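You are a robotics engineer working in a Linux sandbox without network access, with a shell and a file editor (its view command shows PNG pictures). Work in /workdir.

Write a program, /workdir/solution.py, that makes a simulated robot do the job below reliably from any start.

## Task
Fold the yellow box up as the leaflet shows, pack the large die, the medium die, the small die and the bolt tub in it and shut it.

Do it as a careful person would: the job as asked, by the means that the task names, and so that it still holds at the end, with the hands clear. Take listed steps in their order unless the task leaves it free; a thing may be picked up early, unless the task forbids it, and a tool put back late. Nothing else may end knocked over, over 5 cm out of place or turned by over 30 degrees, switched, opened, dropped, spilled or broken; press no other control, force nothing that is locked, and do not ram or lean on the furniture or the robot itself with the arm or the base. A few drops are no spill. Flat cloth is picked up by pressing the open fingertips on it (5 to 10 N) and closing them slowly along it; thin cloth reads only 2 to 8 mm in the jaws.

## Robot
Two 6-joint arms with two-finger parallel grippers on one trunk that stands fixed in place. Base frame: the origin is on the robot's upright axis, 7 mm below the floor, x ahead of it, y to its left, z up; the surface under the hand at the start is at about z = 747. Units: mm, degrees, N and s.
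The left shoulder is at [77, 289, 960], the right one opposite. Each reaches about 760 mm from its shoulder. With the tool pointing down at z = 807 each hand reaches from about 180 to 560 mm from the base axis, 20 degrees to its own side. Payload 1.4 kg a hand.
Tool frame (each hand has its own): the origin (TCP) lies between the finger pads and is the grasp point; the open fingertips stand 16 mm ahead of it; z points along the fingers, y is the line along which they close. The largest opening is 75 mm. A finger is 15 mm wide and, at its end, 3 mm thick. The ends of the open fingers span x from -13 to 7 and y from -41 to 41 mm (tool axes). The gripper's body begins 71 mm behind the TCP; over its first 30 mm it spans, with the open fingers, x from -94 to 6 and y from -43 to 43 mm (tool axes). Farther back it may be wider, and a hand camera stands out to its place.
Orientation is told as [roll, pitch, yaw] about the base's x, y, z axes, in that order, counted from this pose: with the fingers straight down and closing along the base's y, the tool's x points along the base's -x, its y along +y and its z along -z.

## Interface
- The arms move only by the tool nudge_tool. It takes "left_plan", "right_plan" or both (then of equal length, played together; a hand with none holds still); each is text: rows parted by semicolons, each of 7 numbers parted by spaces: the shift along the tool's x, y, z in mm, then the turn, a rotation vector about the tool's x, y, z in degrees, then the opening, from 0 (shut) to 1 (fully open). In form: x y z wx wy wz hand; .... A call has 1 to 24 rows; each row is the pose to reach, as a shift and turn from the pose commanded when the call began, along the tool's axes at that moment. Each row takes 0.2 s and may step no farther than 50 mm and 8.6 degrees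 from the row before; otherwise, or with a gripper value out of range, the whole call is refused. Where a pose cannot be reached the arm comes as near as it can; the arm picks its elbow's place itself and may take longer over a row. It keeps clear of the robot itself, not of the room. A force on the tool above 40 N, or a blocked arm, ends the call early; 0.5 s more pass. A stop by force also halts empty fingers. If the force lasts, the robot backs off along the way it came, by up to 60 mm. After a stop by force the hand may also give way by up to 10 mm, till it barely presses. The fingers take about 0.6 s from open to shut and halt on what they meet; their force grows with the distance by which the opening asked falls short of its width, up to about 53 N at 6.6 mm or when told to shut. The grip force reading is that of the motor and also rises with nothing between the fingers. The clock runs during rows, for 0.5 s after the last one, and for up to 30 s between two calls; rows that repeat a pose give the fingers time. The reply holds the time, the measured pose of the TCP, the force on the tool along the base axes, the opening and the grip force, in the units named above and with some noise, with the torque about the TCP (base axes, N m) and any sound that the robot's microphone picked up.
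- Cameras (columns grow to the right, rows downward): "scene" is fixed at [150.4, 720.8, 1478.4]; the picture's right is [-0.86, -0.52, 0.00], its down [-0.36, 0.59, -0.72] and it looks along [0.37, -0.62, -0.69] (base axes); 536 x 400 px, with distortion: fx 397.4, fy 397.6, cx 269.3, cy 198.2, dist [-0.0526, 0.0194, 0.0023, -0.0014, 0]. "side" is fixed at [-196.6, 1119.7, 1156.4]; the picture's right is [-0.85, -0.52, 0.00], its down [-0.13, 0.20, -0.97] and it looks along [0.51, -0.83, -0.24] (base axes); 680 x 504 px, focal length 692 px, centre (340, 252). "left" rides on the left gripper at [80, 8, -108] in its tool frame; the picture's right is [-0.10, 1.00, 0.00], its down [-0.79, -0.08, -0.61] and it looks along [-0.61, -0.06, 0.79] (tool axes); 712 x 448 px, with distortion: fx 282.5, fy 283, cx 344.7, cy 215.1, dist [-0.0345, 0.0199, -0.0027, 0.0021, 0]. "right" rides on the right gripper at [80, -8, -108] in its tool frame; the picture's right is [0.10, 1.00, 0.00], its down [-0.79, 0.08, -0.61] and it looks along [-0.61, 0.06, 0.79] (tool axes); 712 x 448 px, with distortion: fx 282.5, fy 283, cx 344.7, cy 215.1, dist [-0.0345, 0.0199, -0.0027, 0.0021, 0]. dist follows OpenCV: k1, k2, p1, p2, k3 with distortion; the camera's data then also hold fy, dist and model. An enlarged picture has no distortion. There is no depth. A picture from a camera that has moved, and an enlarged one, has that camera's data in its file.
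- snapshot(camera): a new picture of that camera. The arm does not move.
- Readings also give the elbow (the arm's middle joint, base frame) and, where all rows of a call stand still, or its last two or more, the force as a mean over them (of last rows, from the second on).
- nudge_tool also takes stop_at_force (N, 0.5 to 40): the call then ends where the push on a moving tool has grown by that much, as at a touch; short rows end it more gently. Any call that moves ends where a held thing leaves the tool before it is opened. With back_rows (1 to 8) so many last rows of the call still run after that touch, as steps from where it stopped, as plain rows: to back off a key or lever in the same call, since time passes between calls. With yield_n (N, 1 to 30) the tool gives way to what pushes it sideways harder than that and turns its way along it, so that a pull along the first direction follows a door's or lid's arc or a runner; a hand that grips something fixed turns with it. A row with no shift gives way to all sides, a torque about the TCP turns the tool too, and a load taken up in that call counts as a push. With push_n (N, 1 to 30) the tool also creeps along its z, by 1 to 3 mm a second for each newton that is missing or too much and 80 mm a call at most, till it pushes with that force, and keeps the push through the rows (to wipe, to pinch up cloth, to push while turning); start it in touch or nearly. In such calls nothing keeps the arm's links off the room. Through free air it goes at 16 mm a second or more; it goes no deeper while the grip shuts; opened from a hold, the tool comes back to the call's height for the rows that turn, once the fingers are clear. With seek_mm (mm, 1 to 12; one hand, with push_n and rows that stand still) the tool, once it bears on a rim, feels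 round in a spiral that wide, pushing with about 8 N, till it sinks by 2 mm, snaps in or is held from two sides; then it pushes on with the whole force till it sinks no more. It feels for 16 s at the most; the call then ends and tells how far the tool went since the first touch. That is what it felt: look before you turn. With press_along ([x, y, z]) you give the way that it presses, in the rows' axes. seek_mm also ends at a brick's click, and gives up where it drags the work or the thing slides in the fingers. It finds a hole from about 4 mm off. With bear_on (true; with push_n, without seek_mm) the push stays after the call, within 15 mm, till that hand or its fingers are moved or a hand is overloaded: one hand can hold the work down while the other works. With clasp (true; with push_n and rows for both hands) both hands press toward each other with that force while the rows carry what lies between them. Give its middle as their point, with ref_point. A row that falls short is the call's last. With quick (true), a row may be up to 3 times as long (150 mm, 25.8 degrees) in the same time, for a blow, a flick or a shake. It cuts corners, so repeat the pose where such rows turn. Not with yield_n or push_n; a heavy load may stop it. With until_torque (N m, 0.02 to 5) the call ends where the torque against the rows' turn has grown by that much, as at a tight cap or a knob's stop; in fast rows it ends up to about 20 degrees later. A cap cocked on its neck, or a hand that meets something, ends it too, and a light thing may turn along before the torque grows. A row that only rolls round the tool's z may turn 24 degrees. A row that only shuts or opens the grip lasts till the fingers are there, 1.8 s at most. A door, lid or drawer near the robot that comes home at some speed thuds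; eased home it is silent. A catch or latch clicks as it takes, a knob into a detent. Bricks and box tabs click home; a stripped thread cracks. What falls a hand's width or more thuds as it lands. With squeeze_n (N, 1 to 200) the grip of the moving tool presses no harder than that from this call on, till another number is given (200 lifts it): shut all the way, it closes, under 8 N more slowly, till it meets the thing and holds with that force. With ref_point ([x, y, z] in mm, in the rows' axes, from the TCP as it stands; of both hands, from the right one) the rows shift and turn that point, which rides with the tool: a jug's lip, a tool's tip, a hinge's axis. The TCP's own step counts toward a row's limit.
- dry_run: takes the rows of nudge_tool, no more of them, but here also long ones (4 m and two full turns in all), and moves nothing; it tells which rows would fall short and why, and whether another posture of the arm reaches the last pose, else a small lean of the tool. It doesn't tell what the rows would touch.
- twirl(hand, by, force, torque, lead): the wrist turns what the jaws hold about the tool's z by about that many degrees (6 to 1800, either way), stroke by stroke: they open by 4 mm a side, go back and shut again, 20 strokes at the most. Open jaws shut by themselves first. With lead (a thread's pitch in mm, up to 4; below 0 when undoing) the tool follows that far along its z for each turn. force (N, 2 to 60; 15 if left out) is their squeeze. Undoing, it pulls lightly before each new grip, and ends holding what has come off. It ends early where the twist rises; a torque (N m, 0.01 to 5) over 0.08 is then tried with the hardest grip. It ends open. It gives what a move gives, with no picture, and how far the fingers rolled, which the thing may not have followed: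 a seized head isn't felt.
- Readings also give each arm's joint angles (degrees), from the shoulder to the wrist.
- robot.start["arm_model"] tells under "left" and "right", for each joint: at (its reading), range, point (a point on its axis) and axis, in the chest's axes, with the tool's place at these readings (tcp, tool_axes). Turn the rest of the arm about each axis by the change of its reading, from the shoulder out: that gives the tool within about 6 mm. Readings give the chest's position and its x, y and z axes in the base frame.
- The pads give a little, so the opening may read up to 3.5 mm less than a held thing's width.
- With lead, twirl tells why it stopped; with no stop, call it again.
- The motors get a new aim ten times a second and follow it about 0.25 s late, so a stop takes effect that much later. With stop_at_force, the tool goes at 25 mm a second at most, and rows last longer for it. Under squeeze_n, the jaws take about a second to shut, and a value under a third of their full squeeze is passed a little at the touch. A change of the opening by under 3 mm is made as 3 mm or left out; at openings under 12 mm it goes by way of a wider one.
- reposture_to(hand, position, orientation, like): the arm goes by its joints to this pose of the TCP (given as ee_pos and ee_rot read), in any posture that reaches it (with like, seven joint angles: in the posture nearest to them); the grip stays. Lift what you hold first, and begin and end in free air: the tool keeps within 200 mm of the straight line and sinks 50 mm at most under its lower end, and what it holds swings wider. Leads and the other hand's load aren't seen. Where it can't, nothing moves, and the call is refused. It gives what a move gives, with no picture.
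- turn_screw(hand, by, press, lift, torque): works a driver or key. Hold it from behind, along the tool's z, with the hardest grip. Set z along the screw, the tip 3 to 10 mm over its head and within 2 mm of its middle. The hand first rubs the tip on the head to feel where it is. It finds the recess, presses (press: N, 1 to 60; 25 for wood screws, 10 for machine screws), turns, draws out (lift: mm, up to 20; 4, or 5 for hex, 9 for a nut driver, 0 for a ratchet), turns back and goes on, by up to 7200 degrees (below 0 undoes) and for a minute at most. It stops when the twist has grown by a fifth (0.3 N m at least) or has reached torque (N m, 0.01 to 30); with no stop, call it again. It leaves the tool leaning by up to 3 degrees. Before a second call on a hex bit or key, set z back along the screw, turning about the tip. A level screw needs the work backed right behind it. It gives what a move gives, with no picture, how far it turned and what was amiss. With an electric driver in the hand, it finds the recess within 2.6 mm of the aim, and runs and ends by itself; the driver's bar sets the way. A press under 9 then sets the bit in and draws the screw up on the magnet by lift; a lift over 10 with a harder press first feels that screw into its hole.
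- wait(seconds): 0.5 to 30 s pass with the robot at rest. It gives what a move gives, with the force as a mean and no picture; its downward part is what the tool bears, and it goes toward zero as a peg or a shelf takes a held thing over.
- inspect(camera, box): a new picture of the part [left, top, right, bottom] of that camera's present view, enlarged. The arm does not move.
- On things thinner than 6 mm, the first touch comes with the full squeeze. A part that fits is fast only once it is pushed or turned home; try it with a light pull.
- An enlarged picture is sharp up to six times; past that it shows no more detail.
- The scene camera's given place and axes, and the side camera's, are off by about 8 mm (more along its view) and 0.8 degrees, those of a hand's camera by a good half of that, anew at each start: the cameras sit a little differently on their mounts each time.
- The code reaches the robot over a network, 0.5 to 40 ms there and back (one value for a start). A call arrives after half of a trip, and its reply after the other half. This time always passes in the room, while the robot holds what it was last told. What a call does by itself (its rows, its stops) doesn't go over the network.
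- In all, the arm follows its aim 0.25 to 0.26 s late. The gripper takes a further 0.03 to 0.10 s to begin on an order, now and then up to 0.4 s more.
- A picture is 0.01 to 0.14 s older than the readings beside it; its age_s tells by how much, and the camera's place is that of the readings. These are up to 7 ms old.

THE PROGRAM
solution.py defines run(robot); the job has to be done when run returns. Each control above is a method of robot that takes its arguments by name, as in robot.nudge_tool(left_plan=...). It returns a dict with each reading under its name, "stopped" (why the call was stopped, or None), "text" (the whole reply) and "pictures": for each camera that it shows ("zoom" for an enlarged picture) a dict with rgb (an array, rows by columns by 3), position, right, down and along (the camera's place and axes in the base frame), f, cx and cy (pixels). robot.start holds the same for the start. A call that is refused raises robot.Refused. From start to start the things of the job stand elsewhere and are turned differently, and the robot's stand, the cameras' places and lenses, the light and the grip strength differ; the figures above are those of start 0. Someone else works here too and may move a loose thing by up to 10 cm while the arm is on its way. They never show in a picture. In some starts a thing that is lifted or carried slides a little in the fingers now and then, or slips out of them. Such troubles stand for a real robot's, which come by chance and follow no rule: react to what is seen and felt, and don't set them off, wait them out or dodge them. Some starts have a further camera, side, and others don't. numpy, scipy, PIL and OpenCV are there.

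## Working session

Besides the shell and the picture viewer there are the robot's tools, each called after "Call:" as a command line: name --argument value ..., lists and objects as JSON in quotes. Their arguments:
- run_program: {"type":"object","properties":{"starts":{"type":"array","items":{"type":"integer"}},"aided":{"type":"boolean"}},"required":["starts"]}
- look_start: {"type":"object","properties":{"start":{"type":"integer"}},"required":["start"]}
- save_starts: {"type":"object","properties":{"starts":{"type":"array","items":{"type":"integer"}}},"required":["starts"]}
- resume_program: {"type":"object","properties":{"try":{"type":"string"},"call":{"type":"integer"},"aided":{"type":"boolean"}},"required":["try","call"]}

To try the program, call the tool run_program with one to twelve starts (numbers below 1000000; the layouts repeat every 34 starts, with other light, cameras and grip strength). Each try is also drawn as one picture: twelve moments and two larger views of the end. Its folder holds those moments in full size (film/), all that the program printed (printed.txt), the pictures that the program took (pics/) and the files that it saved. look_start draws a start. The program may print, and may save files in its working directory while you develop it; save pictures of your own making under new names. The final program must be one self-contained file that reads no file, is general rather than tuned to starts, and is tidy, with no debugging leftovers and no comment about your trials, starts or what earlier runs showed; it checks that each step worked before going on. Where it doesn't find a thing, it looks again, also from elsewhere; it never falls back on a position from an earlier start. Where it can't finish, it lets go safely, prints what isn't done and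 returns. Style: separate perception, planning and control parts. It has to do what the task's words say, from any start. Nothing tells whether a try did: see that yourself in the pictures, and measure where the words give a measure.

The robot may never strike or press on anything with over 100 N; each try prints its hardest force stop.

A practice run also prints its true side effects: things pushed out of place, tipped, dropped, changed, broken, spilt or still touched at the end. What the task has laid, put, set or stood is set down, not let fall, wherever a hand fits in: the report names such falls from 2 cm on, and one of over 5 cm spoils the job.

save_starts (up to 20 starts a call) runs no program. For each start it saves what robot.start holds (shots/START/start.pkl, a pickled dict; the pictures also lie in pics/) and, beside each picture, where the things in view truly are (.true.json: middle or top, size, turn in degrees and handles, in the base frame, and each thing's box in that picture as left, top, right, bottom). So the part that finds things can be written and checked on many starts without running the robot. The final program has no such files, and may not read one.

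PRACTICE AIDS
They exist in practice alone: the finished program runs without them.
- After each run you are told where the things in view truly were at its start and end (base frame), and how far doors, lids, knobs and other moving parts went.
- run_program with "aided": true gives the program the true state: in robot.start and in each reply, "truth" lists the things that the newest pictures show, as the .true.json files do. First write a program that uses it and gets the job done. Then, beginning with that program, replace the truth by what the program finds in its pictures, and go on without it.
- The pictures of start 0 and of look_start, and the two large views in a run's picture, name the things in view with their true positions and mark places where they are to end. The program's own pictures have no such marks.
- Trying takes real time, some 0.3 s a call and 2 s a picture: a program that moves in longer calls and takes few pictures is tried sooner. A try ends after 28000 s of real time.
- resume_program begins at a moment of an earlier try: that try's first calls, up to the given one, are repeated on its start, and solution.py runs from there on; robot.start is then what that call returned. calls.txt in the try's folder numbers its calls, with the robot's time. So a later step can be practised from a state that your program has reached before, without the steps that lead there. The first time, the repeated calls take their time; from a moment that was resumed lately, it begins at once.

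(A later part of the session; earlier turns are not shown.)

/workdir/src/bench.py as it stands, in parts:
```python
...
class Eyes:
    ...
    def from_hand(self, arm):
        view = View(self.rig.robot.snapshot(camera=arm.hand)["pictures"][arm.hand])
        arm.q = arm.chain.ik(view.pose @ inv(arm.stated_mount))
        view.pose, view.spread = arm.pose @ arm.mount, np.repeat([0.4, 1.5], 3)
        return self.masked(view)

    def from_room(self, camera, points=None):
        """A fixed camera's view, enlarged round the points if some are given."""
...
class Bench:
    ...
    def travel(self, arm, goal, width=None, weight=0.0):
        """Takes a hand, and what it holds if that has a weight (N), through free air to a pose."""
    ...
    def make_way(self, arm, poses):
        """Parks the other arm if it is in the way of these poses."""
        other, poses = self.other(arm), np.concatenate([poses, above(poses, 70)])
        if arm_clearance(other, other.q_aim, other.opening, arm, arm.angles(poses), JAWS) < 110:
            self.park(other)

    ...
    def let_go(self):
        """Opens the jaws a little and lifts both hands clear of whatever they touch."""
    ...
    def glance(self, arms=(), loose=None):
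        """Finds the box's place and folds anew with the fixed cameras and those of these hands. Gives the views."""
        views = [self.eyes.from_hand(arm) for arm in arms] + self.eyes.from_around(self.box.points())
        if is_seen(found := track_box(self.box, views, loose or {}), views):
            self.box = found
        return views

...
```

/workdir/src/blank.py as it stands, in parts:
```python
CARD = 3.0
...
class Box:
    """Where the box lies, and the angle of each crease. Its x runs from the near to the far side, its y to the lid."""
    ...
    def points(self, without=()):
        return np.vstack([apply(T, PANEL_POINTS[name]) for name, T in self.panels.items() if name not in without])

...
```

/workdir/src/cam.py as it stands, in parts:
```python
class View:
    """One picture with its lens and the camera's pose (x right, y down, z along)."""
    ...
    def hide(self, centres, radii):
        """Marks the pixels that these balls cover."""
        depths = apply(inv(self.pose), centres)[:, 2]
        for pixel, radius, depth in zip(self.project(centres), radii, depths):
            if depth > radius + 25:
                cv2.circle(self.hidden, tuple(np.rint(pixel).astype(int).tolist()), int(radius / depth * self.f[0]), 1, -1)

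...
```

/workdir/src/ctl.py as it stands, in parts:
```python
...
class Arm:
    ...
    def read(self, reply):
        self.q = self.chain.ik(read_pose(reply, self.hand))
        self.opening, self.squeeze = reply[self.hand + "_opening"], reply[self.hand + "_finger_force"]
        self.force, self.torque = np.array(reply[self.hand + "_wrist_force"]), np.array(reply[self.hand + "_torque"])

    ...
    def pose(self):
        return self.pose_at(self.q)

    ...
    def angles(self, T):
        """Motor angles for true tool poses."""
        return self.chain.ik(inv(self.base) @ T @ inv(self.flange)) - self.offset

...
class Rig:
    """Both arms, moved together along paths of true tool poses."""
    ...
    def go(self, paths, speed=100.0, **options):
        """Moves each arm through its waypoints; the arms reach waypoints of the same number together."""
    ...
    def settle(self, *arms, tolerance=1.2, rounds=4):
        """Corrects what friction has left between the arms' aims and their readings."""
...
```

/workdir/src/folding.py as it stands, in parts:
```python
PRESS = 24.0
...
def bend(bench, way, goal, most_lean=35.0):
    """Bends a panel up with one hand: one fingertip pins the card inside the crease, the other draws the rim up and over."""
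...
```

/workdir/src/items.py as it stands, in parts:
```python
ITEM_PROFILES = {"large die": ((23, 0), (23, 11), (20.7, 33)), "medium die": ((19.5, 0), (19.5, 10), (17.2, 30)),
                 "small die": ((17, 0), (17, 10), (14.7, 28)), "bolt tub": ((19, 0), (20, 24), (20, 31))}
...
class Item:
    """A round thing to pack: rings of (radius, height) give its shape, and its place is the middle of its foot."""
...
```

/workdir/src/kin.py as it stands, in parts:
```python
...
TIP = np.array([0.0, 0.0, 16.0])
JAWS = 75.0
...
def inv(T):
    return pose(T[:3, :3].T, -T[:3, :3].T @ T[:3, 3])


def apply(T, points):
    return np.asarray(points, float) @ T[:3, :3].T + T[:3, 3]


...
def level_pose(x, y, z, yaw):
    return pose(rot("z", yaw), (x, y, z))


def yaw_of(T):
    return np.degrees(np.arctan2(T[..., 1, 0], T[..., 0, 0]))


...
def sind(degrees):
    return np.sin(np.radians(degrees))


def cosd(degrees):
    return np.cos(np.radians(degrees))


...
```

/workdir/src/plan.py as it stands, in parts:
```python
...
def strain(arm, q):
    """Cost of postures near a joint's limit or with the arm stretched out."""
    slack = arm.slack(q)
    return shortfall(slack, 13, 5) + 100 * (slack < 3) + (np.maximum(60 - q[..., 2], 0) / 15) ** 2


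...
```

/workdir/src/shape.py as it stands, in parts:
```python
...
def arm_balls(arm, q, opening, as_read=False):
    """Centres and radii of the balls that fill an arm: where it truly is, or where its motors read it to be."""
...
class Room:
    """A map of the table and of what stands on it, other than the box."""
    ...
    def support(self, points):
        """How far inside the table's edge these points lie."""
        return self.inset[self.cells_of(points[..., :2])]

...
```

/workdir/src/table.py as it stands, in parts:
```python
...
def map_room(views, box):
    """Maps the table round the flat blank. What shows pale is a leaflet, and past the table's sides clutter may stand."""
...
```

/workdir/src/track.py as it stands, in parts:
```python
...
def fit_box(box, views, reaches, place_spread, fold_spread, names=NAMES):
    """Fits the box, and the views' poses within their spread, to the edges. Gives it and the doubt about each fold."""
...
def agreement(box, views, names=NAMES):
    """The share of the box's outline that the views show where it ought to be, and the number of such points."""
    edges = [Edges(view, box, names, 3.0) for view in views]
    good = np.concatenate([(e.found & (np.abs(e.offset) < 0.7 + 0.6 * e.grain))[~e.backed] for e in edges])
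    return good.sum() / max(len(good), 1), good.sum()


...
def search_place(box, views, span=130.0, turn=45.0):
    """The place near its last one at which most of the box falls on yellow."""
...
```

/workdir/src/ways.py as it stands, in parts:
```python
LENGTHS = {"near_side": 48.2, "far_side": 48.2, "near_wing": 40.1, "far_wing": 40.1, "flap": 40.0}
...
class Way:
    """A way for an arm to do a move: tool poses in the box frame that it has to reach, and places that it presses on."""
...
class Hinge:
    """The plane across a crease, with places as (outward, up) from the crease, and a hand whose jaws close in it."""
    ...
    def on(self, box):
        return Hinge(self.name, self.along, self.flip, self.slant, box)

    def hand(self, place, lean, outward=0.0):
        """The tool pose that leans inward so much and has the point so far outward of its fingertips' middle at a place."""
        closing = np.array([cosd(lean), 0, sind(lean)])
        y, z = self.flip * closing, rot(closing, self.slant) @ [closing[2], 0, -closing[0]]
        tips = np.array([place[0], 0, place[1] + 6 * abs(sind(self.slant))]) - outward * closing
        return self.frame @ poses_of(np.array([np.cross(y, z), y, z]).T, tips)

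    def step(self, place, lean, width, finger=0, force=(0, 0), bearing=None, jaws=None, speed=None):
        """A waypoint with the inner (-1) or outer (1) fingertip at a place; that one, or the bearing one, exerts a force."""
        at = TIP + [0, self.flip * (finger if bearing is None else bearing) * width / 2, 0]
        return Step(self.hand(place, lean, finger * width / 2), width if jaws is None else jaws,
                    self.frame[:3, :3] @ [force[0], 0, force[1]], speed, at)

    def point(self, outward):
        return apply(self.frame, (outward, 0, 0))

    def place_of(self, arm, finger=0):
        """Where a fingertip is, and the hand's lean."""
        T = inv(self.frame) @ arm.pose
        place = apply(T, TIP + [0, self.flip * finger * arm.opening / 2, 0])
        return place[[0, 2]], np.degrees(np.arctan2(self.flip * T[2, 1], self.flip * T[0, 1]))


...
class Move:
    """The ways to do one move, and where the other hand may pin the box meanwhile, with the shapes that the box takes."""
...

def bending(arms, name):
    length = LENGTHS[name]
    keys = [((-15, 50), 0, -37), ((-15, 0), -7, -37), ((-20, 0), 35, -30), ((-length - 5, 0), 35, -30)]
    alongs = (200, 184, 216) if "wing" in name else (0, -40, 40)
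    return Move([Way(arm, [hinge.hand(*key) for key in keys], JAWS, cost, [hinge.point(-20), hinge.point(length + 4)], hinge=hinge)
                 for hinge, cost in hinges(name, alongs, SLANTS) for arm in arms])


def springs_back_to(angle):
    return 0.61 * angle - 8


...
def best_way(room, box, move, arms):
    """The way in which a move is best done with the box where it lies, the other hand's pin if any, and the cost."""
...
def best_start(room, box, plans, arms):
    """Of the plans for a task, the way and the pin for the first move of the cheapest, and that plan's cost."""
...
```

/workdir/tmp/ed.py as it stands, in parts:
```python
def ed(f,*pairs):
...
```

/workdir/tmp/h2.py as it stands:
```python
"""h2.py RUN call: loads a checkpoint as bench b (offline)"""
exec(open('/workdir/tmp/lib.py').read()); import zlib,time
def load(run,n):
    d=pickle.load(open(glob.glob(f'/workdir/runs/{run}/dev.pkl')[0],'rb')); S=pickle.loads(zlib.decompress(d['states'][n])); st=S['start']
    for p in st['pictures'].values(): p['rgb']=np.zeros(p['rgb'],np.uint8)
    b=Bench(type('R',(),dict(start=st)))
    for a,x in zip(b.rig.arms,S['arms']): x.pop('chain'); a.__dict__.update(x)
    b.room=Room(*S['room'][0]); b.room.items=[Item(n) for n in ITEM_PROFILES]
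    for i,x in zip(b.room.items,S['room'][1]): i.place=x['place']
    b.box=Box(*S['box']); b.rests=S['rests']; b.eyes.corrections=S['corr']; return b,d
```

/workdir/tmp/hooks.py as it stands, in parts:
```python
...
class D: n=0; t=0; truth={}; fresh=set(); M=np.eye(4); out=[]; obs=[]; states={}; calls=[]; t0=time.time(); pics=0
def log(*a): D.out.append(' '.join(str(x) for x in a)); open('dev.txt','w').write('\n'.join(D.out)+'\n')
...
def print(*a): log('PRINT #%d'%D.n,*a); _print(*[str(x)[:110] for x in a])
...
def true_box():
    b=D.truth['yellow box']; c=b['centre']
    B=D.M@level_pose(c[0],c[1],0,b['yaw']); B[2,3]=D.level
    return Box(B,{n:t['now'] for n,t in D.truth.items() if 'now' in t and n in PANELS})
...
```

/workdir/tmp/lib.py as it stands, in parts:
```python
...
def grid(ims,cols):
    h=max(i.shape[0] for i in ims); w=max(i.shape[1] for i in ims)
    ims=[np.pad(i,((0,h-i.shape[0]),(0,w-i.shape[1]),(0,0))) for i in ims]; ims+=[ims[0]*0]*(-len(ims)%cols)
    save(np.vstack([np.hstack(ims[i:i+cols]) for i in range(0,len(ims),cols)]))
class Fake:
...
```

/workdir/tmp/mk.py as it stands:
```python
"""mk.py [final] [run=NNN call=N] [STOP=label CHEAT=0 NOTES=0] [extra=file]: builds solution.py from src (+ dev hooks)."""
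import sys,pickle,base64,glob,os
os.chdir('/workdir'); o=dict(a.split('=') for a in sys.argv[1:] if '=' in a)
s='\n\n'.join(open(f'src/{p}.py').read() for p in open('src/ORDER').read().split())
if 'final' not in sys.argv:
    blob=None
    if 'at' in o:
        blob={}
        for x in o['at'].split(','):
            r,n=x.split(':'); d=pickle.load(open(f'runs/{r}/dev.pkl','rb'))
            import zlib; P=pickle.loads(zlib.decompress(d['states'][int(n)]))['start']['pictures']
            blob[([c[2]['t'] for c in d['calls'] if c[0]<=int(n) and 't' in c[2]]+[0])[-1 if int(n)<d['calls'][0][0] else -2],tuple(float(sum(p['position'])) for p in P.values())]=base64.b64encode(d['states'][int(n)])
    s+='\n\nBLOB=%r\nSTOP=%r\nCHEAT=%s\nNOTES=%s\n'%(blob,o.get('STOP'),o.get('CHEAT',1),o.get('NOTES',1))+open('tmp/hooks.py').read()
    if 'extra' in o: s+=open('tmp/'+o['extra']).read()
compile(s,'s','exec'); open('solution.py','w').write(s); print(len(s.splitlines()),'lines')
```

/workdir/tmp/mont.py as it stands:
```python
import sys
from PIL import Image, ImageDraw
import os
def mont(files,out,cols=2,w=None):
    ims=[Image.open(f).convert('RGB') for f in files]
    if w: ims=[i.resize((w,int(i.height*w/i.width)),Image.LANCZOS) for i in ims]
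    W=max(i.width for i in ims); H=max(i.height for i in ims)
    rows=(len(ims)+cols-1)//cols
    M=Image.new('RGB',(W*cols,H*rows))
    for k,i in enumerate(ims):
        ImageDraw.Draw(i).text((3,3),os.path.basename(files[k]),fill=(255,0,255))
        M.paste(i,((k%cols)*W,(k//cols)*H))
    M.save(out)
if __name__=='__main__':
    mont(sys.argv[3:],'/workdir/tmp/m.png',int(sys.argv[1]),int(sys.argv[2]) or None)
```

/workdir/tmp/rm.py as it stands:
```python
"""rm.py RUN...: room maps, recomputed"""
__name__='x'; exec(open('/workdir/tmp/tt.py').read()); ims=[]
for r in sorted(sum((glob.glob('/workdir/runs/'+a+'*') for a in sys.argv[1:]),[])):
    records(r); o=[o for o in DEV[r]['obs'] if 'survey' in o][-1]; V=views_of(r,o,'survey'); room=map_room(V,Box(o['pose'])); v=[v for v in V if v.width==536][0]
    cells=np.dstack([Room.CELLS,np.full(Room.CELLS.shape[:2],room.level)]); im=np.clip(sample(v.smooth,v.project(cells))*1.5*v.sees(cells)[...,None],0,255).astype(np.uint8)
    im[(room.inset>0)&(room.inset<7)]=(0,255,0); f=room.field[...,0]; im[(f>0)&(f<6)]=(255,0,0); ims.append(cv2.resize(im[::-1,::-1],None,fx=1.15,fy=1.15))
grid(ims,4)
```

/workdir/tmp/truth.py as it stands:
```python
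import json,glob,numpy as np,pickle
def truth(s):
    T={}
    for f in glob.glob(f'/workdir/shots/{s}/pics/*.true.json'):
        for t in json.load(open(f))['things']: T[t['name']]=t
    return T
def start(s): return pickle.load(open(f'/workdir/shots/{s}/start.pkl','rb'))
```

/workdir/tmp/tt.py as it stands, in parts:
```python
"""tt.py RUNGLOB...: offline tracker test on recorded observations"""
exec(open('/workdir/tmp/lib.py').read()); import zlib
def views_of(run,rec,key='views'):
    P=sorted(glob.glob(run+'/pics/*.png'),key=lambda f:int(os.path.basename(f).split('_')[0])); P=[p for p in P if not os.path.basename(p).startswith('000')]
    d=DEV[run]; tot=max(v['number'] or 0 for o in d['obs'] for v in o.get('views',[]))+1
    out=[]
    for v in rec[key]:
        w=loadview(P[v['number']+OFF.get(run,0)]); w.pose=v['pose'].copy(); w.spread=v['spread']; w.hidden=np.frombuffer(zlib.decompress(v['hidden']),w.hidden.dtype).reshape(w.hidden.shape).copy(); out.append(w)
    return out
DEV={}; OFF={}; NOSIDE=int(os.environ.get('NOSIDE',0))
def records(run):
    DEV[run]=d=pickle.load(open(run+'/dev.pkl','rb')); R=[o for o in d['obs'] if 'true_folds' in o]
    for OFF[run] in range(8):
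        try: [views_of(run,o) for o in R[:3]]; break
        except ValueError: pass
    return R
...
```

```bash
cd /workdir && cat > tmp/q.py <<'E'
exec(open('/workdir/tmp/h2.py').read())
for run,n in (('126_start48',58),('126_start35',None)):
    d=pickle.load(open(f'/workdir/runs/{run}/dev.pkl','rb')); n=n or min(d['states'])
    b,d=load(run,n); arms=b.rig.arms
    print(run,b.box.pose[:3,3],yaw_of(b.box.pose),[(i.name,apply(inv(b.box.pose),i.place)[:2].round()) for i in b.room.items])
    for name in('near_side','far_side'):
        m=bending(arms,name); w,p,c=best_way(b.room,b.box,m,arms)
        print(name,w.arm.hand,w.hinge.along,w.hinge.slant,c,b.room.support(apply(b.box.pose,w.presses)),strain(w.arm,w.arm.angles(b.box.pose@w.keys)))
E
python tmp/q.py; cat tmp/c6.py; python tmp/rm.py 126_start48 126_start40 126_start35
```

```text
126_start48 [515.4 216.5 736.8] 9.189299558890696 [('large die', array([  31., -273.])), ('medium die', array([ 159., -285.])), ('small die', array([-137., -207.])), ('bolt tub', array([ 115., -346.]))]
near_side left -40 20 228.26026343413477 [104.8  32.3] [  0.8   1.2   1.9 226.1]
far_side right 0 0 374.34074430678504 [235.9 300.2] [374.3 374.3 374.3 374.3]
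126_start35 [525.2 205.8 735.3] 23.29515920784033 [('large die', array([ -51., -218.])), ('medium die', array([-224., -165.])), ('small die', array([-177., -222.])), ('bolt tub', array([-172.,  -16.]))]
near_side left 40 20 14.897855955305596 [144.   75.9] [ 8.5 12.7  0.   0. ]
far_side right 0 0 363.1793290695101 [282.1 246.7] [363.2 363.2 363.2 363.2]
from lib import *
class It: pass
def world(s):
    st=start(s); T=truth(s); rig=Rig(Fake(st)); vs={c:View(p) for c,p in st['pictures'].items()}
    for v in vs.values():
        for a in rig.arms: c,r=arm_balls(a,a.q,75); v.hide(c,r+8)
    b=T['yellow box']; box=Box(level_pose(*b['centre'][:2],b['foot_top_z'][0],b['yaw']))
    for v in vs.values():
        b2=search_place(box,[v],60,12); v.pose=box.pose@inv(b2.pose)@v.pose; v.spread=np.repeat([4.,25],3); fit_box(box,[v],(25,18,12,8,5,3,2,2),.01,{})
    room=map_room([v for v in vs.values() if agreement(box,[v])[0]>.75],box); its=[]
    for n in('large die','medium die','small die','bolt tub'):
        i=It(); i.place=np.array(T[n]['centre'][:2]); i.radius=23; i.height=33; its.append(i)
    room.place_items(its); return rig,room,box,vs
if __name__=='__main__':
  ims=[]
  for s in range(int(sys.argv[1]),34,2):
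    t=time.time(); rig,room,box,vs=world(s); A=rig.arms
    Bn=lambda n,v:(n,[[bending(A,n)]],{n:v})
    stages=[[Bn('near_side',86),Bn('far_side',86)],[(a+b,ear_plans(A,a+b,-5),{a+b:88}) for a in('near_','far_') for b in('front_ear','back_ear')],[Bn('top',94)],[Bn('front',25)],
      [('roll',[[front_rolling(rig.right)]],dict(front=90,top=90,inner=90))],[Bn('near_wing',98),Bn('far_wing',98),Bn('flap',58)],[('lift',[[lid_lifting(A)]],dict(back=21))],[('push',[[lid_pushing(rig.left)]],dict(back=45))],[('shut',[[lid_lowering(rig.left),flap_tucking(rig.right)]],{})]]
    log=[]; boxes=[]
    while stages:
        c=[best_start(room,box,p,A)[2] for n,p,f in stages[0]]; k=np.argmin(c)
        for limit in (7,15,40):
            if c[k]<limit: r='do'; break
            r=best_berth(room,box,A,[p for n,p,f in stages[0]],[p for S in stages[1:] for n,p,f in S],limit)
            if r: break
        if r and r!='do': box=box.moved(r[0]); boxes.append(box); log.append('%s%s(%d,%d,%d)'%(stages[0][k][0][:9],'>' if r[1].grips else '~',*r[0][:2,3],round(yaw_of(r[0])))); continue
        n,p,f=stages[0].pop(k); box=box.folded(f); stages=[S for S in stages if S]
        if c[k]>7: log.append('%s=%s'%(n,'FAIL' if not r else '%.0f'%c[k]))
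    print(s,'t%.0f'%(time.time()-t),*log,flush=True); ims.append(draw_room(room,vs['scene'],s,boxes[-1:]))
  pickle.dump(ims,open('ims%s.pkl'%sys.argv[1],'wb'))
```

View /workdir/tmp/m.png

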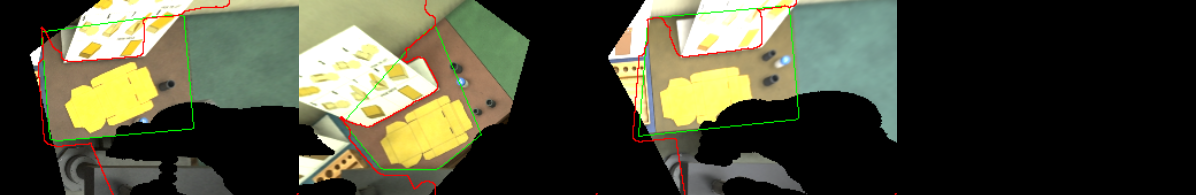

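```bash
cd /workdir && cat src/table.py tmp/rm.py; sed -n 1,200p src/shape.py
```

```text
LEAFLET_HEIGHT, CLUTTER_HEIGHT = 300.0, 45.0


def tint(colours):
    """Two hue measures and the brightness of colours, each in units of what a table top varies by."""
    logs = np.log(colours + 6)
    return np.stack([logs[..., 0] - logs[..., 1], logs[..., 1] - logs[..., 2], logs.mean(-1)], -1) / [0.035, 0.045, 0.25]


def table_tint(view, box):
    """The commonest tint round the box, or None if the view shows too little of that."""
    cells = np.dstack([Room.CELLS, np.full(Room.CELLS.shape[:2], box.pose[2, 3])])[::2, ::2].reshape(-1, 3)
    away = cKDTree(box.points()[::3, :2]).query(cells[:, :2], distance_upper_bound=130)[0]
    colours = sample(view.smooth, view.project(cells[(away > 15) & (away < 120) & view.sees(cells)]))
    tints = tint(colours[(yellowness(colours) < 45) & (colours[:, 0] > 1.12 * colours[:, 2]) & (colours[:, 2] < 165)])
    if len(tints) < 30:
        return None
    alike = np.linalg.norm(tints[:, None] - tints, axis=-1) < 2
    return tints[alike[alike.sum(1).argmax()]].mean(0)


def disc(radius):
    size = 2 * int(radius / Room.CELL) + 1
    return cv2.getStructuringElement(cv2.MORPH_ELLIPSE, (size, size))


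def morphed(mask, operation, radius):
    return cv2.morphologyEx(mask.astype(np.uint8), operation, disc(radius)) > 0


def hull_of(mask):
    hull = np.zeros(mask.shape, np.uint8)
    if mask.any():
        cv2.fillConvexPoly(hull, cv2.convexHull(np.argwhere(mask)[:, ::-1].astype(np.int32)), 1)
    return hull > 0


def within_edge(evidence, middle, heading):
    """The cells on this side of the table's edge that lies about so from its middle: where the evidence for table drops most."""
    best = (-np.inf, None)
    for angle in heading + np.arange(-24, 25):
        bins = np.clip((Room.CELLS - middle) @ [cosd(angle), sind(angle)] / Room.CELL, 0, 150).astype(int)
        drops = np.convolve(np.bincount(bins.ravel(), evidence.ravel(), 151)[1:-1], [-1, -2, -3, -4, 4, 3, 2, 1], "valid")
        best = max(best, (drops.max(), bins < drops.argmax() + 5), key=lambda edge: edge[0])
    return best[1]


def map_room(views, box):
    """Maps the table round the flat blank. What shows pale is a leaflet, and past the table's sides clutter may stand."""
    level = box.pose[2, 3]
    cells = np.dstack([Room.CELLS, np.full(Room.CELLS.shape[:2], level)])
    blank = cKDTree(box.points()[:, :2]).query(Room.CELLS, distance_upper_bound=30)[0]
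    bare, pale, other = (np.zeros(blank.shape, int) for _ in range(3))
    for view in views:
        usual = table_tint(view, box)
        if usual is None:
            continue
        colours, seen = sample(view.smooth, view.project(cells)), view.sees(cells)
        unlike = cv2.blur(tint(colours) - usual, (2, 2))
        like = morphed(seen & (np.linalg.norm(unlike, axis=-1) < 2.8), cv2.MORPH_OPEN, 7)
        bare += like
        pale += morphed(seen & (unlike[..., 2] > 1.8) & (colours.min(-1) > 0.68 * colours.max(-1)), cv2.MORPH_OPEN, 7)
        other += seen & ~like
    labels = cv2.connectedComponents(((bare > 0) | (blank < 12)).astype(np.uint8), connectivity=4)[1]
    bare = (bare > 0) & (labels == labels[np.unravel_index(blank.argmin(), blank.shape)]) & (3 * bare >= other)
    table = hull_of(morphed(bare, cv2.MORPH_OPEN, 13) | (np.linalg.norm(Room.CELLS - box.pose[:2, 3], axis=-1) < 60))
    sheets = morphed(morphed(pale > 0, cv2.MORPH_CLOSE, 50) & ~bare & (blank > 8), cv2.MORPH_OPEN, 32)
    evidence = np.where(bare, 1.0, -1.0 * (other > 0)) * (blank > 8) * ~sheets
    for heading in (180, -90):
        table &= within_edge(evidence, box.pose[:2, 3], heading)
    fixtures = np.minimum(3 * Room.CELL * distance_transform_edt(sheets), LEAFLET_HEIGHT)
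    clutter = ~morphed(table, cv2.MORPH_DILATE, 30) & (blank > 25) & (apply(inv(box.pose), cells)[..., 1] > 250)
    return Room(level, table, np.maximum(fixtures, clutter * CLUTTER_HEIGHT))
"""rm.py RUN...: room maps, recomputed"""
__name__='x'; exec(open('/workdir/tmp/tt.py').read()); ims=[]
for r in sorted(sum((glob.glob('/workdir/runs/'+a+'*') for a in sys.argv[1:]),[])):
    records(r); o=[o for o in DEV[r]['obs'] if 'survey' in o][-1]; V=views_of(r,o,'survey'); room=map_room(V,Box(o['pose'])); v=[v for v in V if v.width==536][0]
    cells=np.dstack([Room.CELLS,np.full(Room.CELLS.shape[:2],room.level)]); im=np.clip(sample(v.smooth,v.project(cells))*1.5*v.sees(cells)[...,None],0,255).astype(np.uint8)
    im[(room.inset>0)&(room.inset<7)]=(0,255,0); f=room.field[...,0]; im[(f>0)&(f<6)]=(255,0,0); ims.append(cv2.resize(im[::-1,::-1],None,fx=1.15,fy=1.15))
grid(ims,4)
TRUNK_FRONT, TRUNK_TOP = 183.0, 858.0
FINGER_SECTIONS = ((14.5, -6, 3), (3, -15, 4.5), (-9, -26, 6.5), (-23, -43, 12), (-37, -64, 18), (-52, -90, 24))


def hand_balls(opening, hand):
    """The gripper as balls (x, y, z, radius) in the tool frame."""
    fingers = [(x, s * (opening + thick) / 2, z, thick / 2) for s in (-1, 1) for z, back, thick in FINGER_SECTIONS
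               for x in np.linspace(6 - thick / 2, back + thick / 2, 2 + int(-back / 20))]
    body = [(x, y, -72, 13) for x in (-83, -58, -32, -6) for y in (-28, 0, 28)]
    motor = [(-43, 0, z, 28) for z in (-100, -125, -150, -175)]
    camera = [(x, 0, -125, 8) for x in (0, 25, 50)] + [(80, 8 if hand == "left" else -8, -120, 17)]
    return np.array(fingers + body + motor + camera, float)


def arm_balls(arm, q, opening, as_read=False):
    """Centres and radii of the balls that fill an arm: where it truly is, or where its motors read it to be."""
    chain = arm.chain
    F = chain.frames(q if as_read else q + arm.offset)
    shoulder, elbow, wrist, swivel = (turned(F[i][..., :3, :3], chain.points[i]) + F[i][..., :3, 3] for i in (1, 2, 3, 4))
    links = [swivel, (swivel + wrist) / 2, wrist] + [wrist + (elbow - wrist) * s for s in np.linspace(0.15, 1, 7)]
    links += [elbow + (shoulder - elbow) * s for s in np.linspace(0.2, 1, 5)]
    hand, T = hand_balls(opening, arm.hand), F[-1] @ chain.tool
    centres = hand[:, :3] @ np.swapaxes(T[..., :3, :3], -1, -2) + T[..., None, :3, 3]
    return np.concatenate([centres, np.stack(links, -2)], -2), np.r_[hand[:, 3], 47, 44, 55, [45] * 12]


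def trunk_clearance(balls):
    centres, radii = balls
    return (np.maximum(centres[..., 0] - TRUNK_FRONT, centres[..., 2] - TRUNK_TOP) - radii).min(-1)


def clearance(balls, others):
    """Least gap between each posture's balls and all the other balls."""
    (a, ra), (b, rb) = balls, others
    b, rb = b.reshape(-1, 3).astype(np.float32), np.broadcast_to(rb, b.shape[:-1]).ravel().astype(np.float32)
    a = a.astype(np.float32)
    squared = (a * a).sum(-1)[..., None] - 2 * a @ b.T + (b * b).sum(-1)
    return ((np.sqrt(np.abs(squared)) - rb).min(-1) - ra).min(-1)


def arm_clearance(arm, q, opening, other, other_q, other_opening):
    """Gap between postures of one arm and all given postures of the other, both truly and as the robot reckons it."""
    return np.minimum(*(clearance(arm_balls(arm, q, opening, as_read), arm_balls(other, other_q, other_opening, as_read))
                        for as_read in (False, True)))


class Room:
    """A map of the table and of what stands on it, other than the box."""
    CELL = 6.0
    CORNER = np.array([0.0, -720.0])
    CELLS = np.stack(np.meshgrid(np.arange(170), np.arange(260), indexing="ij"), -1) * CELL + CORNER

    def __init__(self, level, table, fixtures):
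        self.level, self.items = level, []
        self.inset = (distance_transform_edt(table) - distance_transform_edt(~table)) * self.CELL
        free = fixtures[..., None] <= np.arange(70) * self.CELL
        free[0, 0] = False
        self.field = ((distance_transform_edt(free) - 0.5) * self.CELL).astype(np.float32)

    def cells_of(self, points):
        cells = np.rint((points - np.r_[self.CORNER, self.level][:points.shape[-1]]) / self.CELL).astype(int)
        return tuple(np.moveaxis(np.clip(cells, 0, np.array(self.field.shape[:points.shape[-1]]) - 1), -1, 0))

    def distance(self, points, without=None):
        """From points to the nearest thing on the table."""
        least = self.field[self.cells_of(points)]
        for item in self.items:
            if item is not without and item.place is not None:
                x, y, z = np.moveaxis(points - item.place, -1, 0)
                least = np.minimum(least, np.maximum(np.hypot(x, y) - item.radius, z - item.height))
        return least

    def support(self, points):
        """How far inside the table's edge these points lie."""
        return self.inset[self.cells_of(points[..., :2])]

    def clearance(self, balls, without=None):
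        return (self.distance(balls[0], without) - balls[1]).min(-1)

    def places(self, inset):
        """Points of the table at least so far inside its edge."""
        cells = self.CELLS[(self.inset > inset) & (self.CELLS[..., 0] > TRUNK_FRONT + 20)]
        return np.c_[cells, np.full(len(cells), self.level)]
```

```bash
cd /workdir && cat > tmp/q.py <<'E'
__name__='x'; exec(open('/workdir/tmp/tt.py').read()); ims=[]
we=within_edge
def within_edge(ev,m,h):
    r=we(ev,m,h); im=np.dstack([(ev+1)*127]*3).astype(np.uint8); im[~r,0]//=2; ims.append(cv2.resize(im[::-1,::-1],None,fx=1.5,fy=1.5)); return r
for r in sorted(glob.glob('/workdir/runs/126_start40')):
    records(r)
    for o in [o for o in DEV[r]['obs'] if 'survey' in o]:
        V=views_of(r,o,'survey'); room=map_room(V,Box(o['pose']))
    ims+=[cv2.resize(v.smooth.astype(np.uint8),(390,255)) for v in V if v.width==536]
grid(ims,3)
E
python tmp/q.py
```

```text
Traceback (most recent call last):
  File "/workdir/tmp/q.py", line 8, in <module>
    V=views_of(r,o,'survey'); room=map_room(V,Box(o['pose']))
  File "<string>", line 8, in views_of
TypeError: unsupported operand type(s) for +: 'NoneType' and 'int'
```

View /workdir/tmp/m.png

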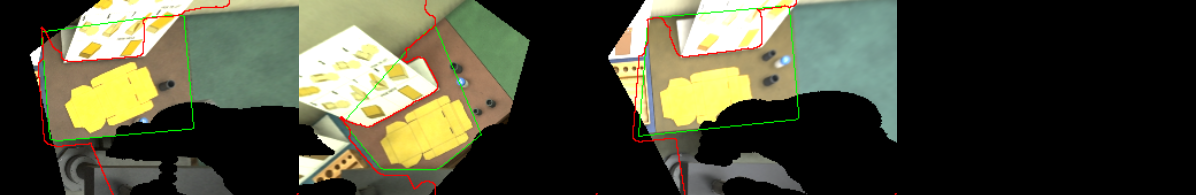

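```bash
cd /workdir && cat > tmp/e.py <<'E'
exec(open('tmp/ed.py').read())
ed('table',('def within_edge','def map_room'),'''def table_edge(evidence, middle, heading):
    """Where the evidence for table drops most on the way from its middle: by how much, and the cells on this side of it."""
    bins = np.clip((Room.CELLS - middle) @ [cosd(heading), sind(heading)] / Room.CELL, 0, 150).astype(int)
    drops = np.convolve(np.bincount(bins.ravel(), evidence.ravel(), 151)[1:-1], [-1, -2, -3, -4, 4, 3, 2, 1], "valid")
    return drops.max(), bins < drops.argmax() + 5


def within_corner(evidence, middle):
    """The cells inside the table's near edge and its right edge, which meet squarely."""
    corners = ([table_edge(evidence, middle, heading + turn) for heading in (180, -90)] for turn in range(-30, 60))
    near, right = max(corners, key=lambda edges: edges[0][0] + edges[1][0])
    return near[1] & right[1]


''','''    for heading in (180, -90):
        table &= within_edge(evidence, box.pose[:2, 3], heading)
''','''    table &= within_corner(evidence, box.pose[:2, 3])
''')
E
python tmp/e.py; cat tmp/ed.py; grep -n "def map_room" -B3 src/table.py; cat tmp/lib.py | head -40; python tmp/rm.py 126_start3 126_start4 119_
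```

```text
def ed(f,*pairs):
    p=f if '/' in f else f'/workdir/src/{f}.py'; s=open(p).read()
    for a,b in zip(pairs[::2],pairs[1::2]):
        if isinstance(a,tuple):
            i=s.index(a[0]); j=s.index(a[1],i) if a[1] else len(s); s=s[:i]+b+s[j:]
        else:
            assert s.count(a)==1,(f,a,s.count(a)); s=s.replace(a,b)
    open(p,'w').write(s)
49-    return near[1] & right[1]
50-
51-
52:def map_room(views, box):
import json,pickle,glob,os,sys,time
from PIL import Image
for _f in open('/workdir/src/ORDER').read().split():
    exec(compile(open(f'/workdir/src/{_f}.py').read(),f'/workdir/src/{_f}.py','exec'))
sys.path.insert(0,'/workdir/tmp')
from truth import truth,start
from mont import mont
np.set_printoptions(precision=1,suppress=True,linewidth=200)
def loadpic(f):
    d=json.load(open(f[:-4]+'.json')); d['rgb']=np.array(Image.open(f).convert('RGB')); return d
def loadview(f): return View(loadpic(f))
def save(a,f='/workdir/tmp/m.png'): Image.fromarray(a).save(f)
def grid(ims,cols):
    h=max(i.shape[0] for i in ims); w=max(i.shape[1] for i in ims)
    ims=[np.pad(i,((0,h-i.shape[0]),(0,w-i.shape[1]),(0,0))) for i in ims]; ims+=[ims[0]*0]*(-len(ims)%cols)
    save(np.vstack([np.hstack(ims[i:i+cols]) for i in range(0,len(ims),cols)]))
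class Fake:
    def __init__(s,st): s.start=st
def draw_room(room,v,tag='',boxes=()):
    g=np.dstack([Room.CELLS,np.full(Room.CELLS.shape[:2],room.level)]); p=v.project(g)
    o=(sample(v.rgb,p)*v.inside(p)[...,None]).astype(np.uint8)
    o[room.heights>0]=o[room.heights>0]//2+np.uint8([120,0,0])
    o[(room.inset>0)&(room.inset<7)]=(0,255,255)
    for b in boxes:
        c=room.cells_of(apply(b.pose,RIM_POINT[RIM_BEYOND<0])[:,:2]); o[c]=(0,255,0)
    o=np.ascontiguousarray(o[::-1,::-1][10:,10:-30]); cv2.putText(o,str(tag),(3,18),0,.6,(255,255,0),2); return o
def draw_fit(v,box,w=None):
    o=v.rgb.copy(); o[v.hidden>0]=o[v.hidden>0]//2+np.uint8([0,0,50]); e=Edges(v,box,NAMES,3.)
    for p,f,off,b in zip(v.project(e.points),e.found,e.offset,e.backed): cv2.circle(o,tuple(np.rint(p).astype(int).tolist()),1,(0,255,0) if f and abs(off)<1.2 else (0,0,255) if b else (255,0,0),-1)
    return o if w is None else cv2.resize(o,(w,w*o.shape[0]//o.shape[1]),interpolation=cv2.INTER_AREA)
```

View /workdir/tmp/m.png

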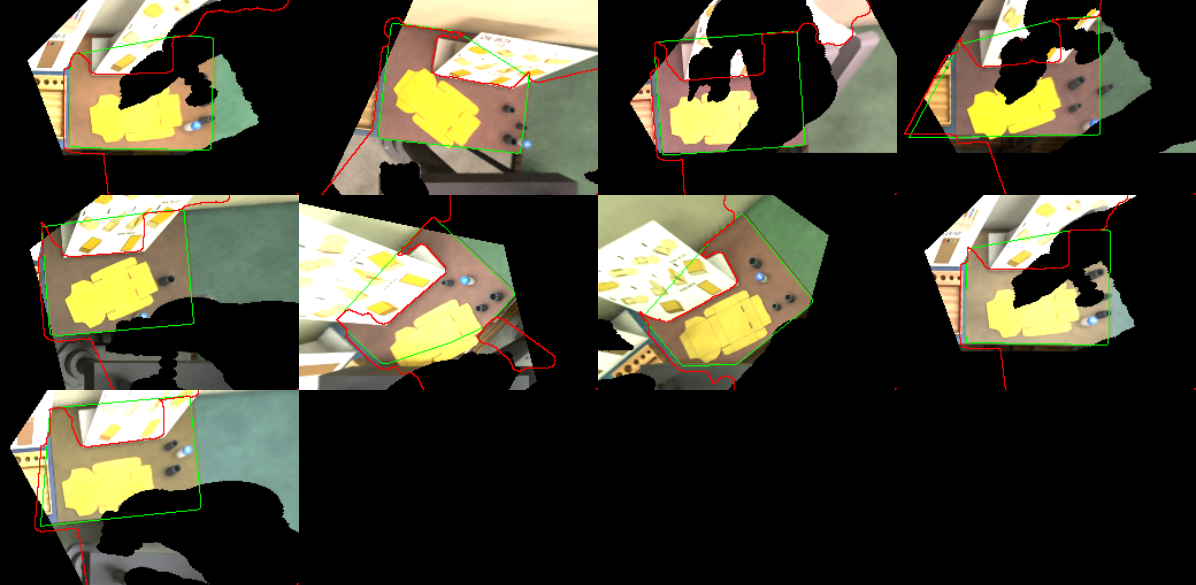

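```bash
cd /workdir && cat > tmp/w.py <<'E'
exec(open('/workdir/tmp/lib.py').read())
def world(s):
    f=f'/workdir/tmp/world{s}.pkl'; st=start(s); T=truth(s); rig=Rig(Fake(st)); b=T['yellow box']; box=Box(level_pose(*b['centre'][:2],b['foot_top_z'][0],b['yaw']))
    if not os.path.exists(f):
        vs={c:View(p) for c,p in st['pictures'].items()}
        for v in vs.values():
            for a in rig.arms: c,r=arm_balls(a,a.q,75); v.hide(c,r+8)
        for v in vs.values():
            b2=search_place(box,[v],60,12); v.pose=box.pose@inv(b2.pose)@v.pose; v.spread=np.repeat([4.,25],3); fit_box(box,[v],(25,18,12,8,5,3,2,2),.01,{})
        pickle.dump(map_room([v for v in vs.values() if agreement(box,[v])[0]>.75],box).__dict__,open(f,'wb'))
    room=Room.__new__(Room); room.__dict__.update(pickle.load(open(f,'rb'))); room.items=[Item(n) for n in ITEM_PROFILES]
    for i in room.items: i.place=np.r_[T[i.name]['centre'][:2],room.level]
    return rig,room,box
E
cat > tmp/e.py <<'E'
exec(open('tmp/ed.py').read())
ed('ways',('def bending','def springs_back_to'),'''def places_along(name):
    return (200, 184, 216) if "wing" in name else (0, -40, 40)


def bending(arms, name):
    length = LENGTHS[name]
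    keys = [((-15, 50), 0, -37), ((-15, 0), -7, -37), ((-20, 0), 35, -30), ((-length - 5, 0), 35, -30)]
    return Move([Way(arm, [hinge.hand(*key) for key in keys], JAWS, cost, [hinge.point(-20), hinge.point(length + 4)], hinge=hinge)
                 for hinge, cost in hinges(name, places_along(name), SLANTS) for arm in arms])


def prying(arms, name, along):
    """Lifting a flat panel by its rim, with the other hand pinning the card in line with the push."""
    length = LENGTHS[name]
    keys = [((length + 10, 60), -10, 12), ((length + 9, 0), -10, 12), ((-8, length - 14), -10, 12)]
    ways = [Way(arm, [hinge.hand(*key) for key in keys], 24, cost, [hinge.point(0), hinge.point(length + 4)], hinge=hinge)
            for hinge, cost in hinges(name, [along], SLANTS) for arm in arms]
    return Move(ways, [(*ways[0].hinge.point(-inside)[:2], 0) for inside in (50, 85, 120, 150, 220, 260)[:4 + 2 * (name == "flap")]])


''')
E
python tmp/e.py; cat > tmp/q.py <<'E'
exec(open('/workdir/tmp/w.py').read())
for s in range(int(sys.argv[1]),34,2):
    rig,room,box=world(s); A=rig.arms; o=[]; t=time.time()
    for n in('near_side','far_side','near_wing','far_wing','flap'):
        c1=best_start(room,box,[[bending(A,n)]],A)[2]; w,p,c2=best_start(room,box,[[prying(A,n,a)] for a in places_along(n)],A)
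        o.append('%.0f/%.0f%s'%(min(c1,99),min(c2,99),w.arm.hand[0] if w else ''))
    print(s,'(%.0f,%.0f,%.0f)'%(*box.pose[:2,3],yaw_of(box.pose)),*o,'t%.0f'%(time.time()-t))
E
(python tmp/q.py 0 > tmp/o0 & python tmp/q.py 1 > tmp/o1; wait); sort -n tmp/o0 tmp/o1
```

```text
0 (499,177,2) 99/14l 99/99 99/99l 99/99 1/2l t3
1 (525,206,23) 99/78r 99/99 8/99l 3/99 0/2l t4
2 (434,75,-38) 2/1l 3/3r 99/52l 99/99 3/6l t2
3 (302,69,28) 99/99 0/2l 99/99 20/99l 39/64l t3
4 (429,81,18) 1/1r 2/6l 1/99l 0/2l 0/1l t2
5 (435,94,-28) 3/1l 4/99 15/99l 99/99 1/2l t3
6 (364,117,26) 1/3r 1/99 99/99 4/99 2/3l t1
7 (483,167,19) 2/4r 3/99 5/99l 0/20l 0/1l t3
8 (466,101,26) 2/1r 3/99 5/99l 0/2l 0/1l t3
9 (479,133,-6) 99/6l 99/99 99/99l 99/99 1/1l t3
10 (433,79,8) 1/2r 3/4l 0/26l 0/2l 0/1l t4
11 (326,104,50) 1/1r 5/99 99/99 33/99l 99/99 t1
12 (395,254,-3) 0/9l 0/16l 1/99l 1/99l 99/99 t4
13 (417,155,13) 1/1r 1/1l 5/99l 0/22l 0/1l t3
14 (509,215,10) 99/43l 99/99 99/99l 99/99 0/2l t3
15 (523,274,31) 11/99l 5/99 10/99l 2/99 0/99l t4
16 (480,136,22) 2/2r 4/9l 4/99l 0/3l 0/1l t3
17 (513,164,16) 10/4r 99/99 6/99l 7/99 0/2l t3
18 (355,149,47) 1/2r 6/99 99/99 11/64l 99/99 t2
19 (346,90,-26) 1/7l 0/3r 1/3l 0/57l 0/0l t3
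20 (357,158,-16) 1/57l 0/16l 0/99l 1/99l 38/14l t4
21 (431,101,10) 1/2r 3/3l 0/31l 0/3l 0/1l t4
22 (458,153,13) 2/2r 1/99 1/99l 0/20l 0/1l t3
23 (523,184,23) 15/4r 6/99 7/99l 2/99 1/2l t4
24 (337,169,23) 4/99l 0/1l 99/99 1/99l 46/15l t2
25 (492,70,10) 99/2r 99/99 7/81l 2/99 0/1l t3
26 (409,171,5) 1/3r 1/3l 0/99l 0/99l 0/1l t5
27 (471,241,13) 2/24l 4/99 3/99l 2/99 0/2l t3
28 (526,179,41) 2/99l 4/99 5/99l 0/3l 1/7l t3
29 (470,217,8) 2/14l 6/99 3/99l 4/99 1/10l t4
30 (488,130,-17) 99/6l 99/99 99/99l 99/99 1/3l t3
31 (331,141,0) 99/99 0/1l 99/99 0/94l 0/1l t2
32 (395,213,32) 0/1r 0/2l 99/99 0/99l 43/75l t2
33 (465,175,29) 1/1r 2/7l 5/99l 0/15l 0/2l t2
```

```bash
cd /workdir && cat > tmp/fc.py <<'E'
"""fc.py RUN:call ...: readings during one bend"""
exec(open('/workdir/tmp/h2.py').read())
for x in sys.argv[1:]:
    run,n=x.split(':'); n=int(n); b,d=load(run,n); L=open(f'/workdir/runs/{run}/dev.txt').read()
    m=re.search(r'#%d t=\S+ (\w+) (\w) (\(.*?\)).*?see#(\d+) \S+ (\S+)'%n,L,re.S); arm=b.rig.arms[m[2]=='r']; h=Hinge(m[1],*eval(m[3]),b.box); print(x,m[1],m[2],m[3],m[5]); o=[]
    for k,f,r in d['calls']:
        if n<k<int(m[4]) and f=='nudge_tool':
            arm.read(r); (pi,l),po=h.place_of(arm,-1),h.place_of(arm,1)[0]; F=h.frame[:3,:3].T@arm.force
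            sh=0.5+(h.frame[:3,1]@arm.torque*1000+TIP[2]*F[0])/max(F[2],8)/arm.opening
            if F[2]>9: o.append('l%.1f i%.0f o%.0f F%.0f,%.0f s%.2f'%(l,pi[0],po[0],F[0],F[2],sh)+(' q%.0f'%arm.squeeze if arm.squeeze>2 else ''))
    print('  '+' | '.join(o))
E
grep -E "^#" runs/126_start37/dev.txt | grep -E "wing|flap|side" | cut -d' ' -f1,3 | tr '\n' ' '; echo; python tmp/fc.py 126_start37:740 126_start44:143; grep -E "^#" runs/126_start35/dev.txt | grep -E "side" | cut -d' ' -f1,3 | tr '\n' ' '
```

```text
#60 far_side #75 far_side #85 far_side #96 far_side #107 far_side #128 near_side #145 near_side #156 near_side #165 near_side #176 near_side #526 far_wing #543 far_wing #557 far_wing #567 far_wing #591 near_wing #608 near_wing #624 near_wing #640 near_wing #656 near_wing #673 near_wing #689 near_wing #705 near_wing #716 near_wing #728 near_wing #740 flap #755 flap #770 flap #787 flap #803 flap #819 flap #835 flap #851 flap #867 flap #883 flap #898 flap #913 flap 
126_start37:740 flap l (-40, 1, 0) flap=1
  l-6.8 i-19 o49 F-1,22 s0.05 | l-3.4 i-17 o52 F-1,30 s0.08 | l-3.2 i-17 o51 F-1,27 s0.06 | l-2.3 i-17 o51 F-2,27 s0.06 | l-2.0 i-18 o51 F1,28 s0.54 | l-2.1 i-19 o49 F2,27 s0.62 q10 | l34.5 i-20 o17 F-1,23 s0.91
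126_start44:143 far_side l (40, 1, -20) fs=-0
  l-7.6 i-20 o54 F3,26 s0.03 | l-4.4 i-19 o55 F2,24 s0.09 | l-3.7 i-19 o55 F1,23 s0.08 | l-3.0 i-20 o55 F1,23 s0.23 | l-2.7 i-20 o55 F5,22 s0.88 | l-3.0 i-16 o45 F4,22 s0.74 q9 | l33.9 i-23 o19 F1,22 s0.92
#72 near_side #86 near_side #100 near_side #115 near_side #129 near_side #143 near_side #162 near_side #172 near_side #183 near_side #194 near_side #204 near_side #228 far_side #245 far_side #256 far_side #265 far_side #278 far_side #290 far_side 
```

```bash
cd /workdir
cat > tmp/x4.py <<'E'

def trial(bench,way,sq,extra):
    rig, arm, hinge = bench.rig, way.arm, way.hinge.on(bench.box)
    length=LENGTHS[hinge.name]; rim=length+CARD/2; foothold=min(20,JAWS-rim-7); contact=foothold+rim; width=contact+6
    def stand(lean, width, height=CARD / 2, press=PRESS, **more): return hinge.step((-foothold, height), lean, width, -1, (0, -press), **more)
    def inner_share():
        force = hinge.frame[:3, :3].T @ arm.force
        return 0.5 + (hinge.frame[:3, 1] @ arm.torque * 1000 + TIP[2] * force[0]) / max(force[2], 8) / arm.opening
    lean,low=-7,width*sind(7)-CARD/2; o=[]
    def rec(): o.append('%+.0f/%.0f/%.1f'%(arm.opening-contact,arm.squeeze,inner_share()))
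    bench.travel(arm, stand(lean, width, 30).T, width)
    rig.go({arm: stand(lean, width, low + 10, 0)}, 120); rig.settle(arm, tolerance=2, rounds=2)
    rig.go({arm: [stand(lean, width, low + 8, 0), stand(lean, width, low - 1, 0, speed=25), stand(lean, width, low, bearing=1, speed=25)]}, 70)
    for lean in np.arange(-5, 2, 0.45):
        rig.go({arm: stand(lean, width, bearing=0)})
        if inner_share() > 0.3: break
    o.append('l%.1f s%.1f'%(lean,inner_share()))
    rig.go({arm:[stand(lean+extra*max(0,s*1.3-.3),np.interp(s,[0,.5],[width,contact]),jaws=contact-12,bearing=0) for s in np.linspace(0,1,14)]},squeeze_n=13); rec()
    rig.go({arm:[stand(lean+extra,contact,jaws=contact-16,bearing=0)]*3},squeeze_n=sq); rec()
    rig.go({arm:[stand(l,contact-l/6,jaws=contact-16) for l in np.linspace(lean+extra,9,5)[1:]]},30); rec()
    D.fresh.clear(); bench.eyes.from_room('scene',bench.box.points()); bench.eyes.from_hand(arm)
    log(hinge.name[0],arm.hand[0],hinge.flip,hinge.slant,'sq',sq,extra,*o,'=> %.0f%s'%(true_box().folds[hinge.name],'' if hinge.name in D.fresh else '?'))
    rig.go({arm:[stand(-2,contact,jaws=contact-16),stand(-3,contact,bearing=0,jaws=contact-16),stand(-3,JAWS,press=0),stand(-3,JAWS,30,0)]},60,squeeze_n=200)
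    n=len(D.out); bench.glance([arm]); del D.out[n:]
def fold_next(b,stage,later):
    A=b.rig.arms
    for name in('near_side','far_side'):
        L=LENGTHS[name]
        for slant in(0,-10,10,-20,20):
            m=Move([Way(arm,[h.hand(*k) for k in[((-15,40),0,-37),((-15,0),-7,-37),((-20,0),12,-30)]],JAWS,0,[h.point(-20),h.point(L+4)],hinge=h) for h,c in hinges(name,(0,-40,40),[slant]) for arm in A])
            w,p,c=best_way(b.room,b.box,m,A)
            if c>5: continue
            b.make_way(w.arm,b.box.pose@w.keys)
            for sq,extra in((13,.9),(21,.9)):
                try: trial(b,w,sq,extra)
                except Hindered as e: log('H',str(e)[:50]); b.let_go(); b.glance()
    raise SystemError
E
python tmp/mk.py CHEAT=0 NOTES=0 extra=x4.py
```

```text
2540 lines
```

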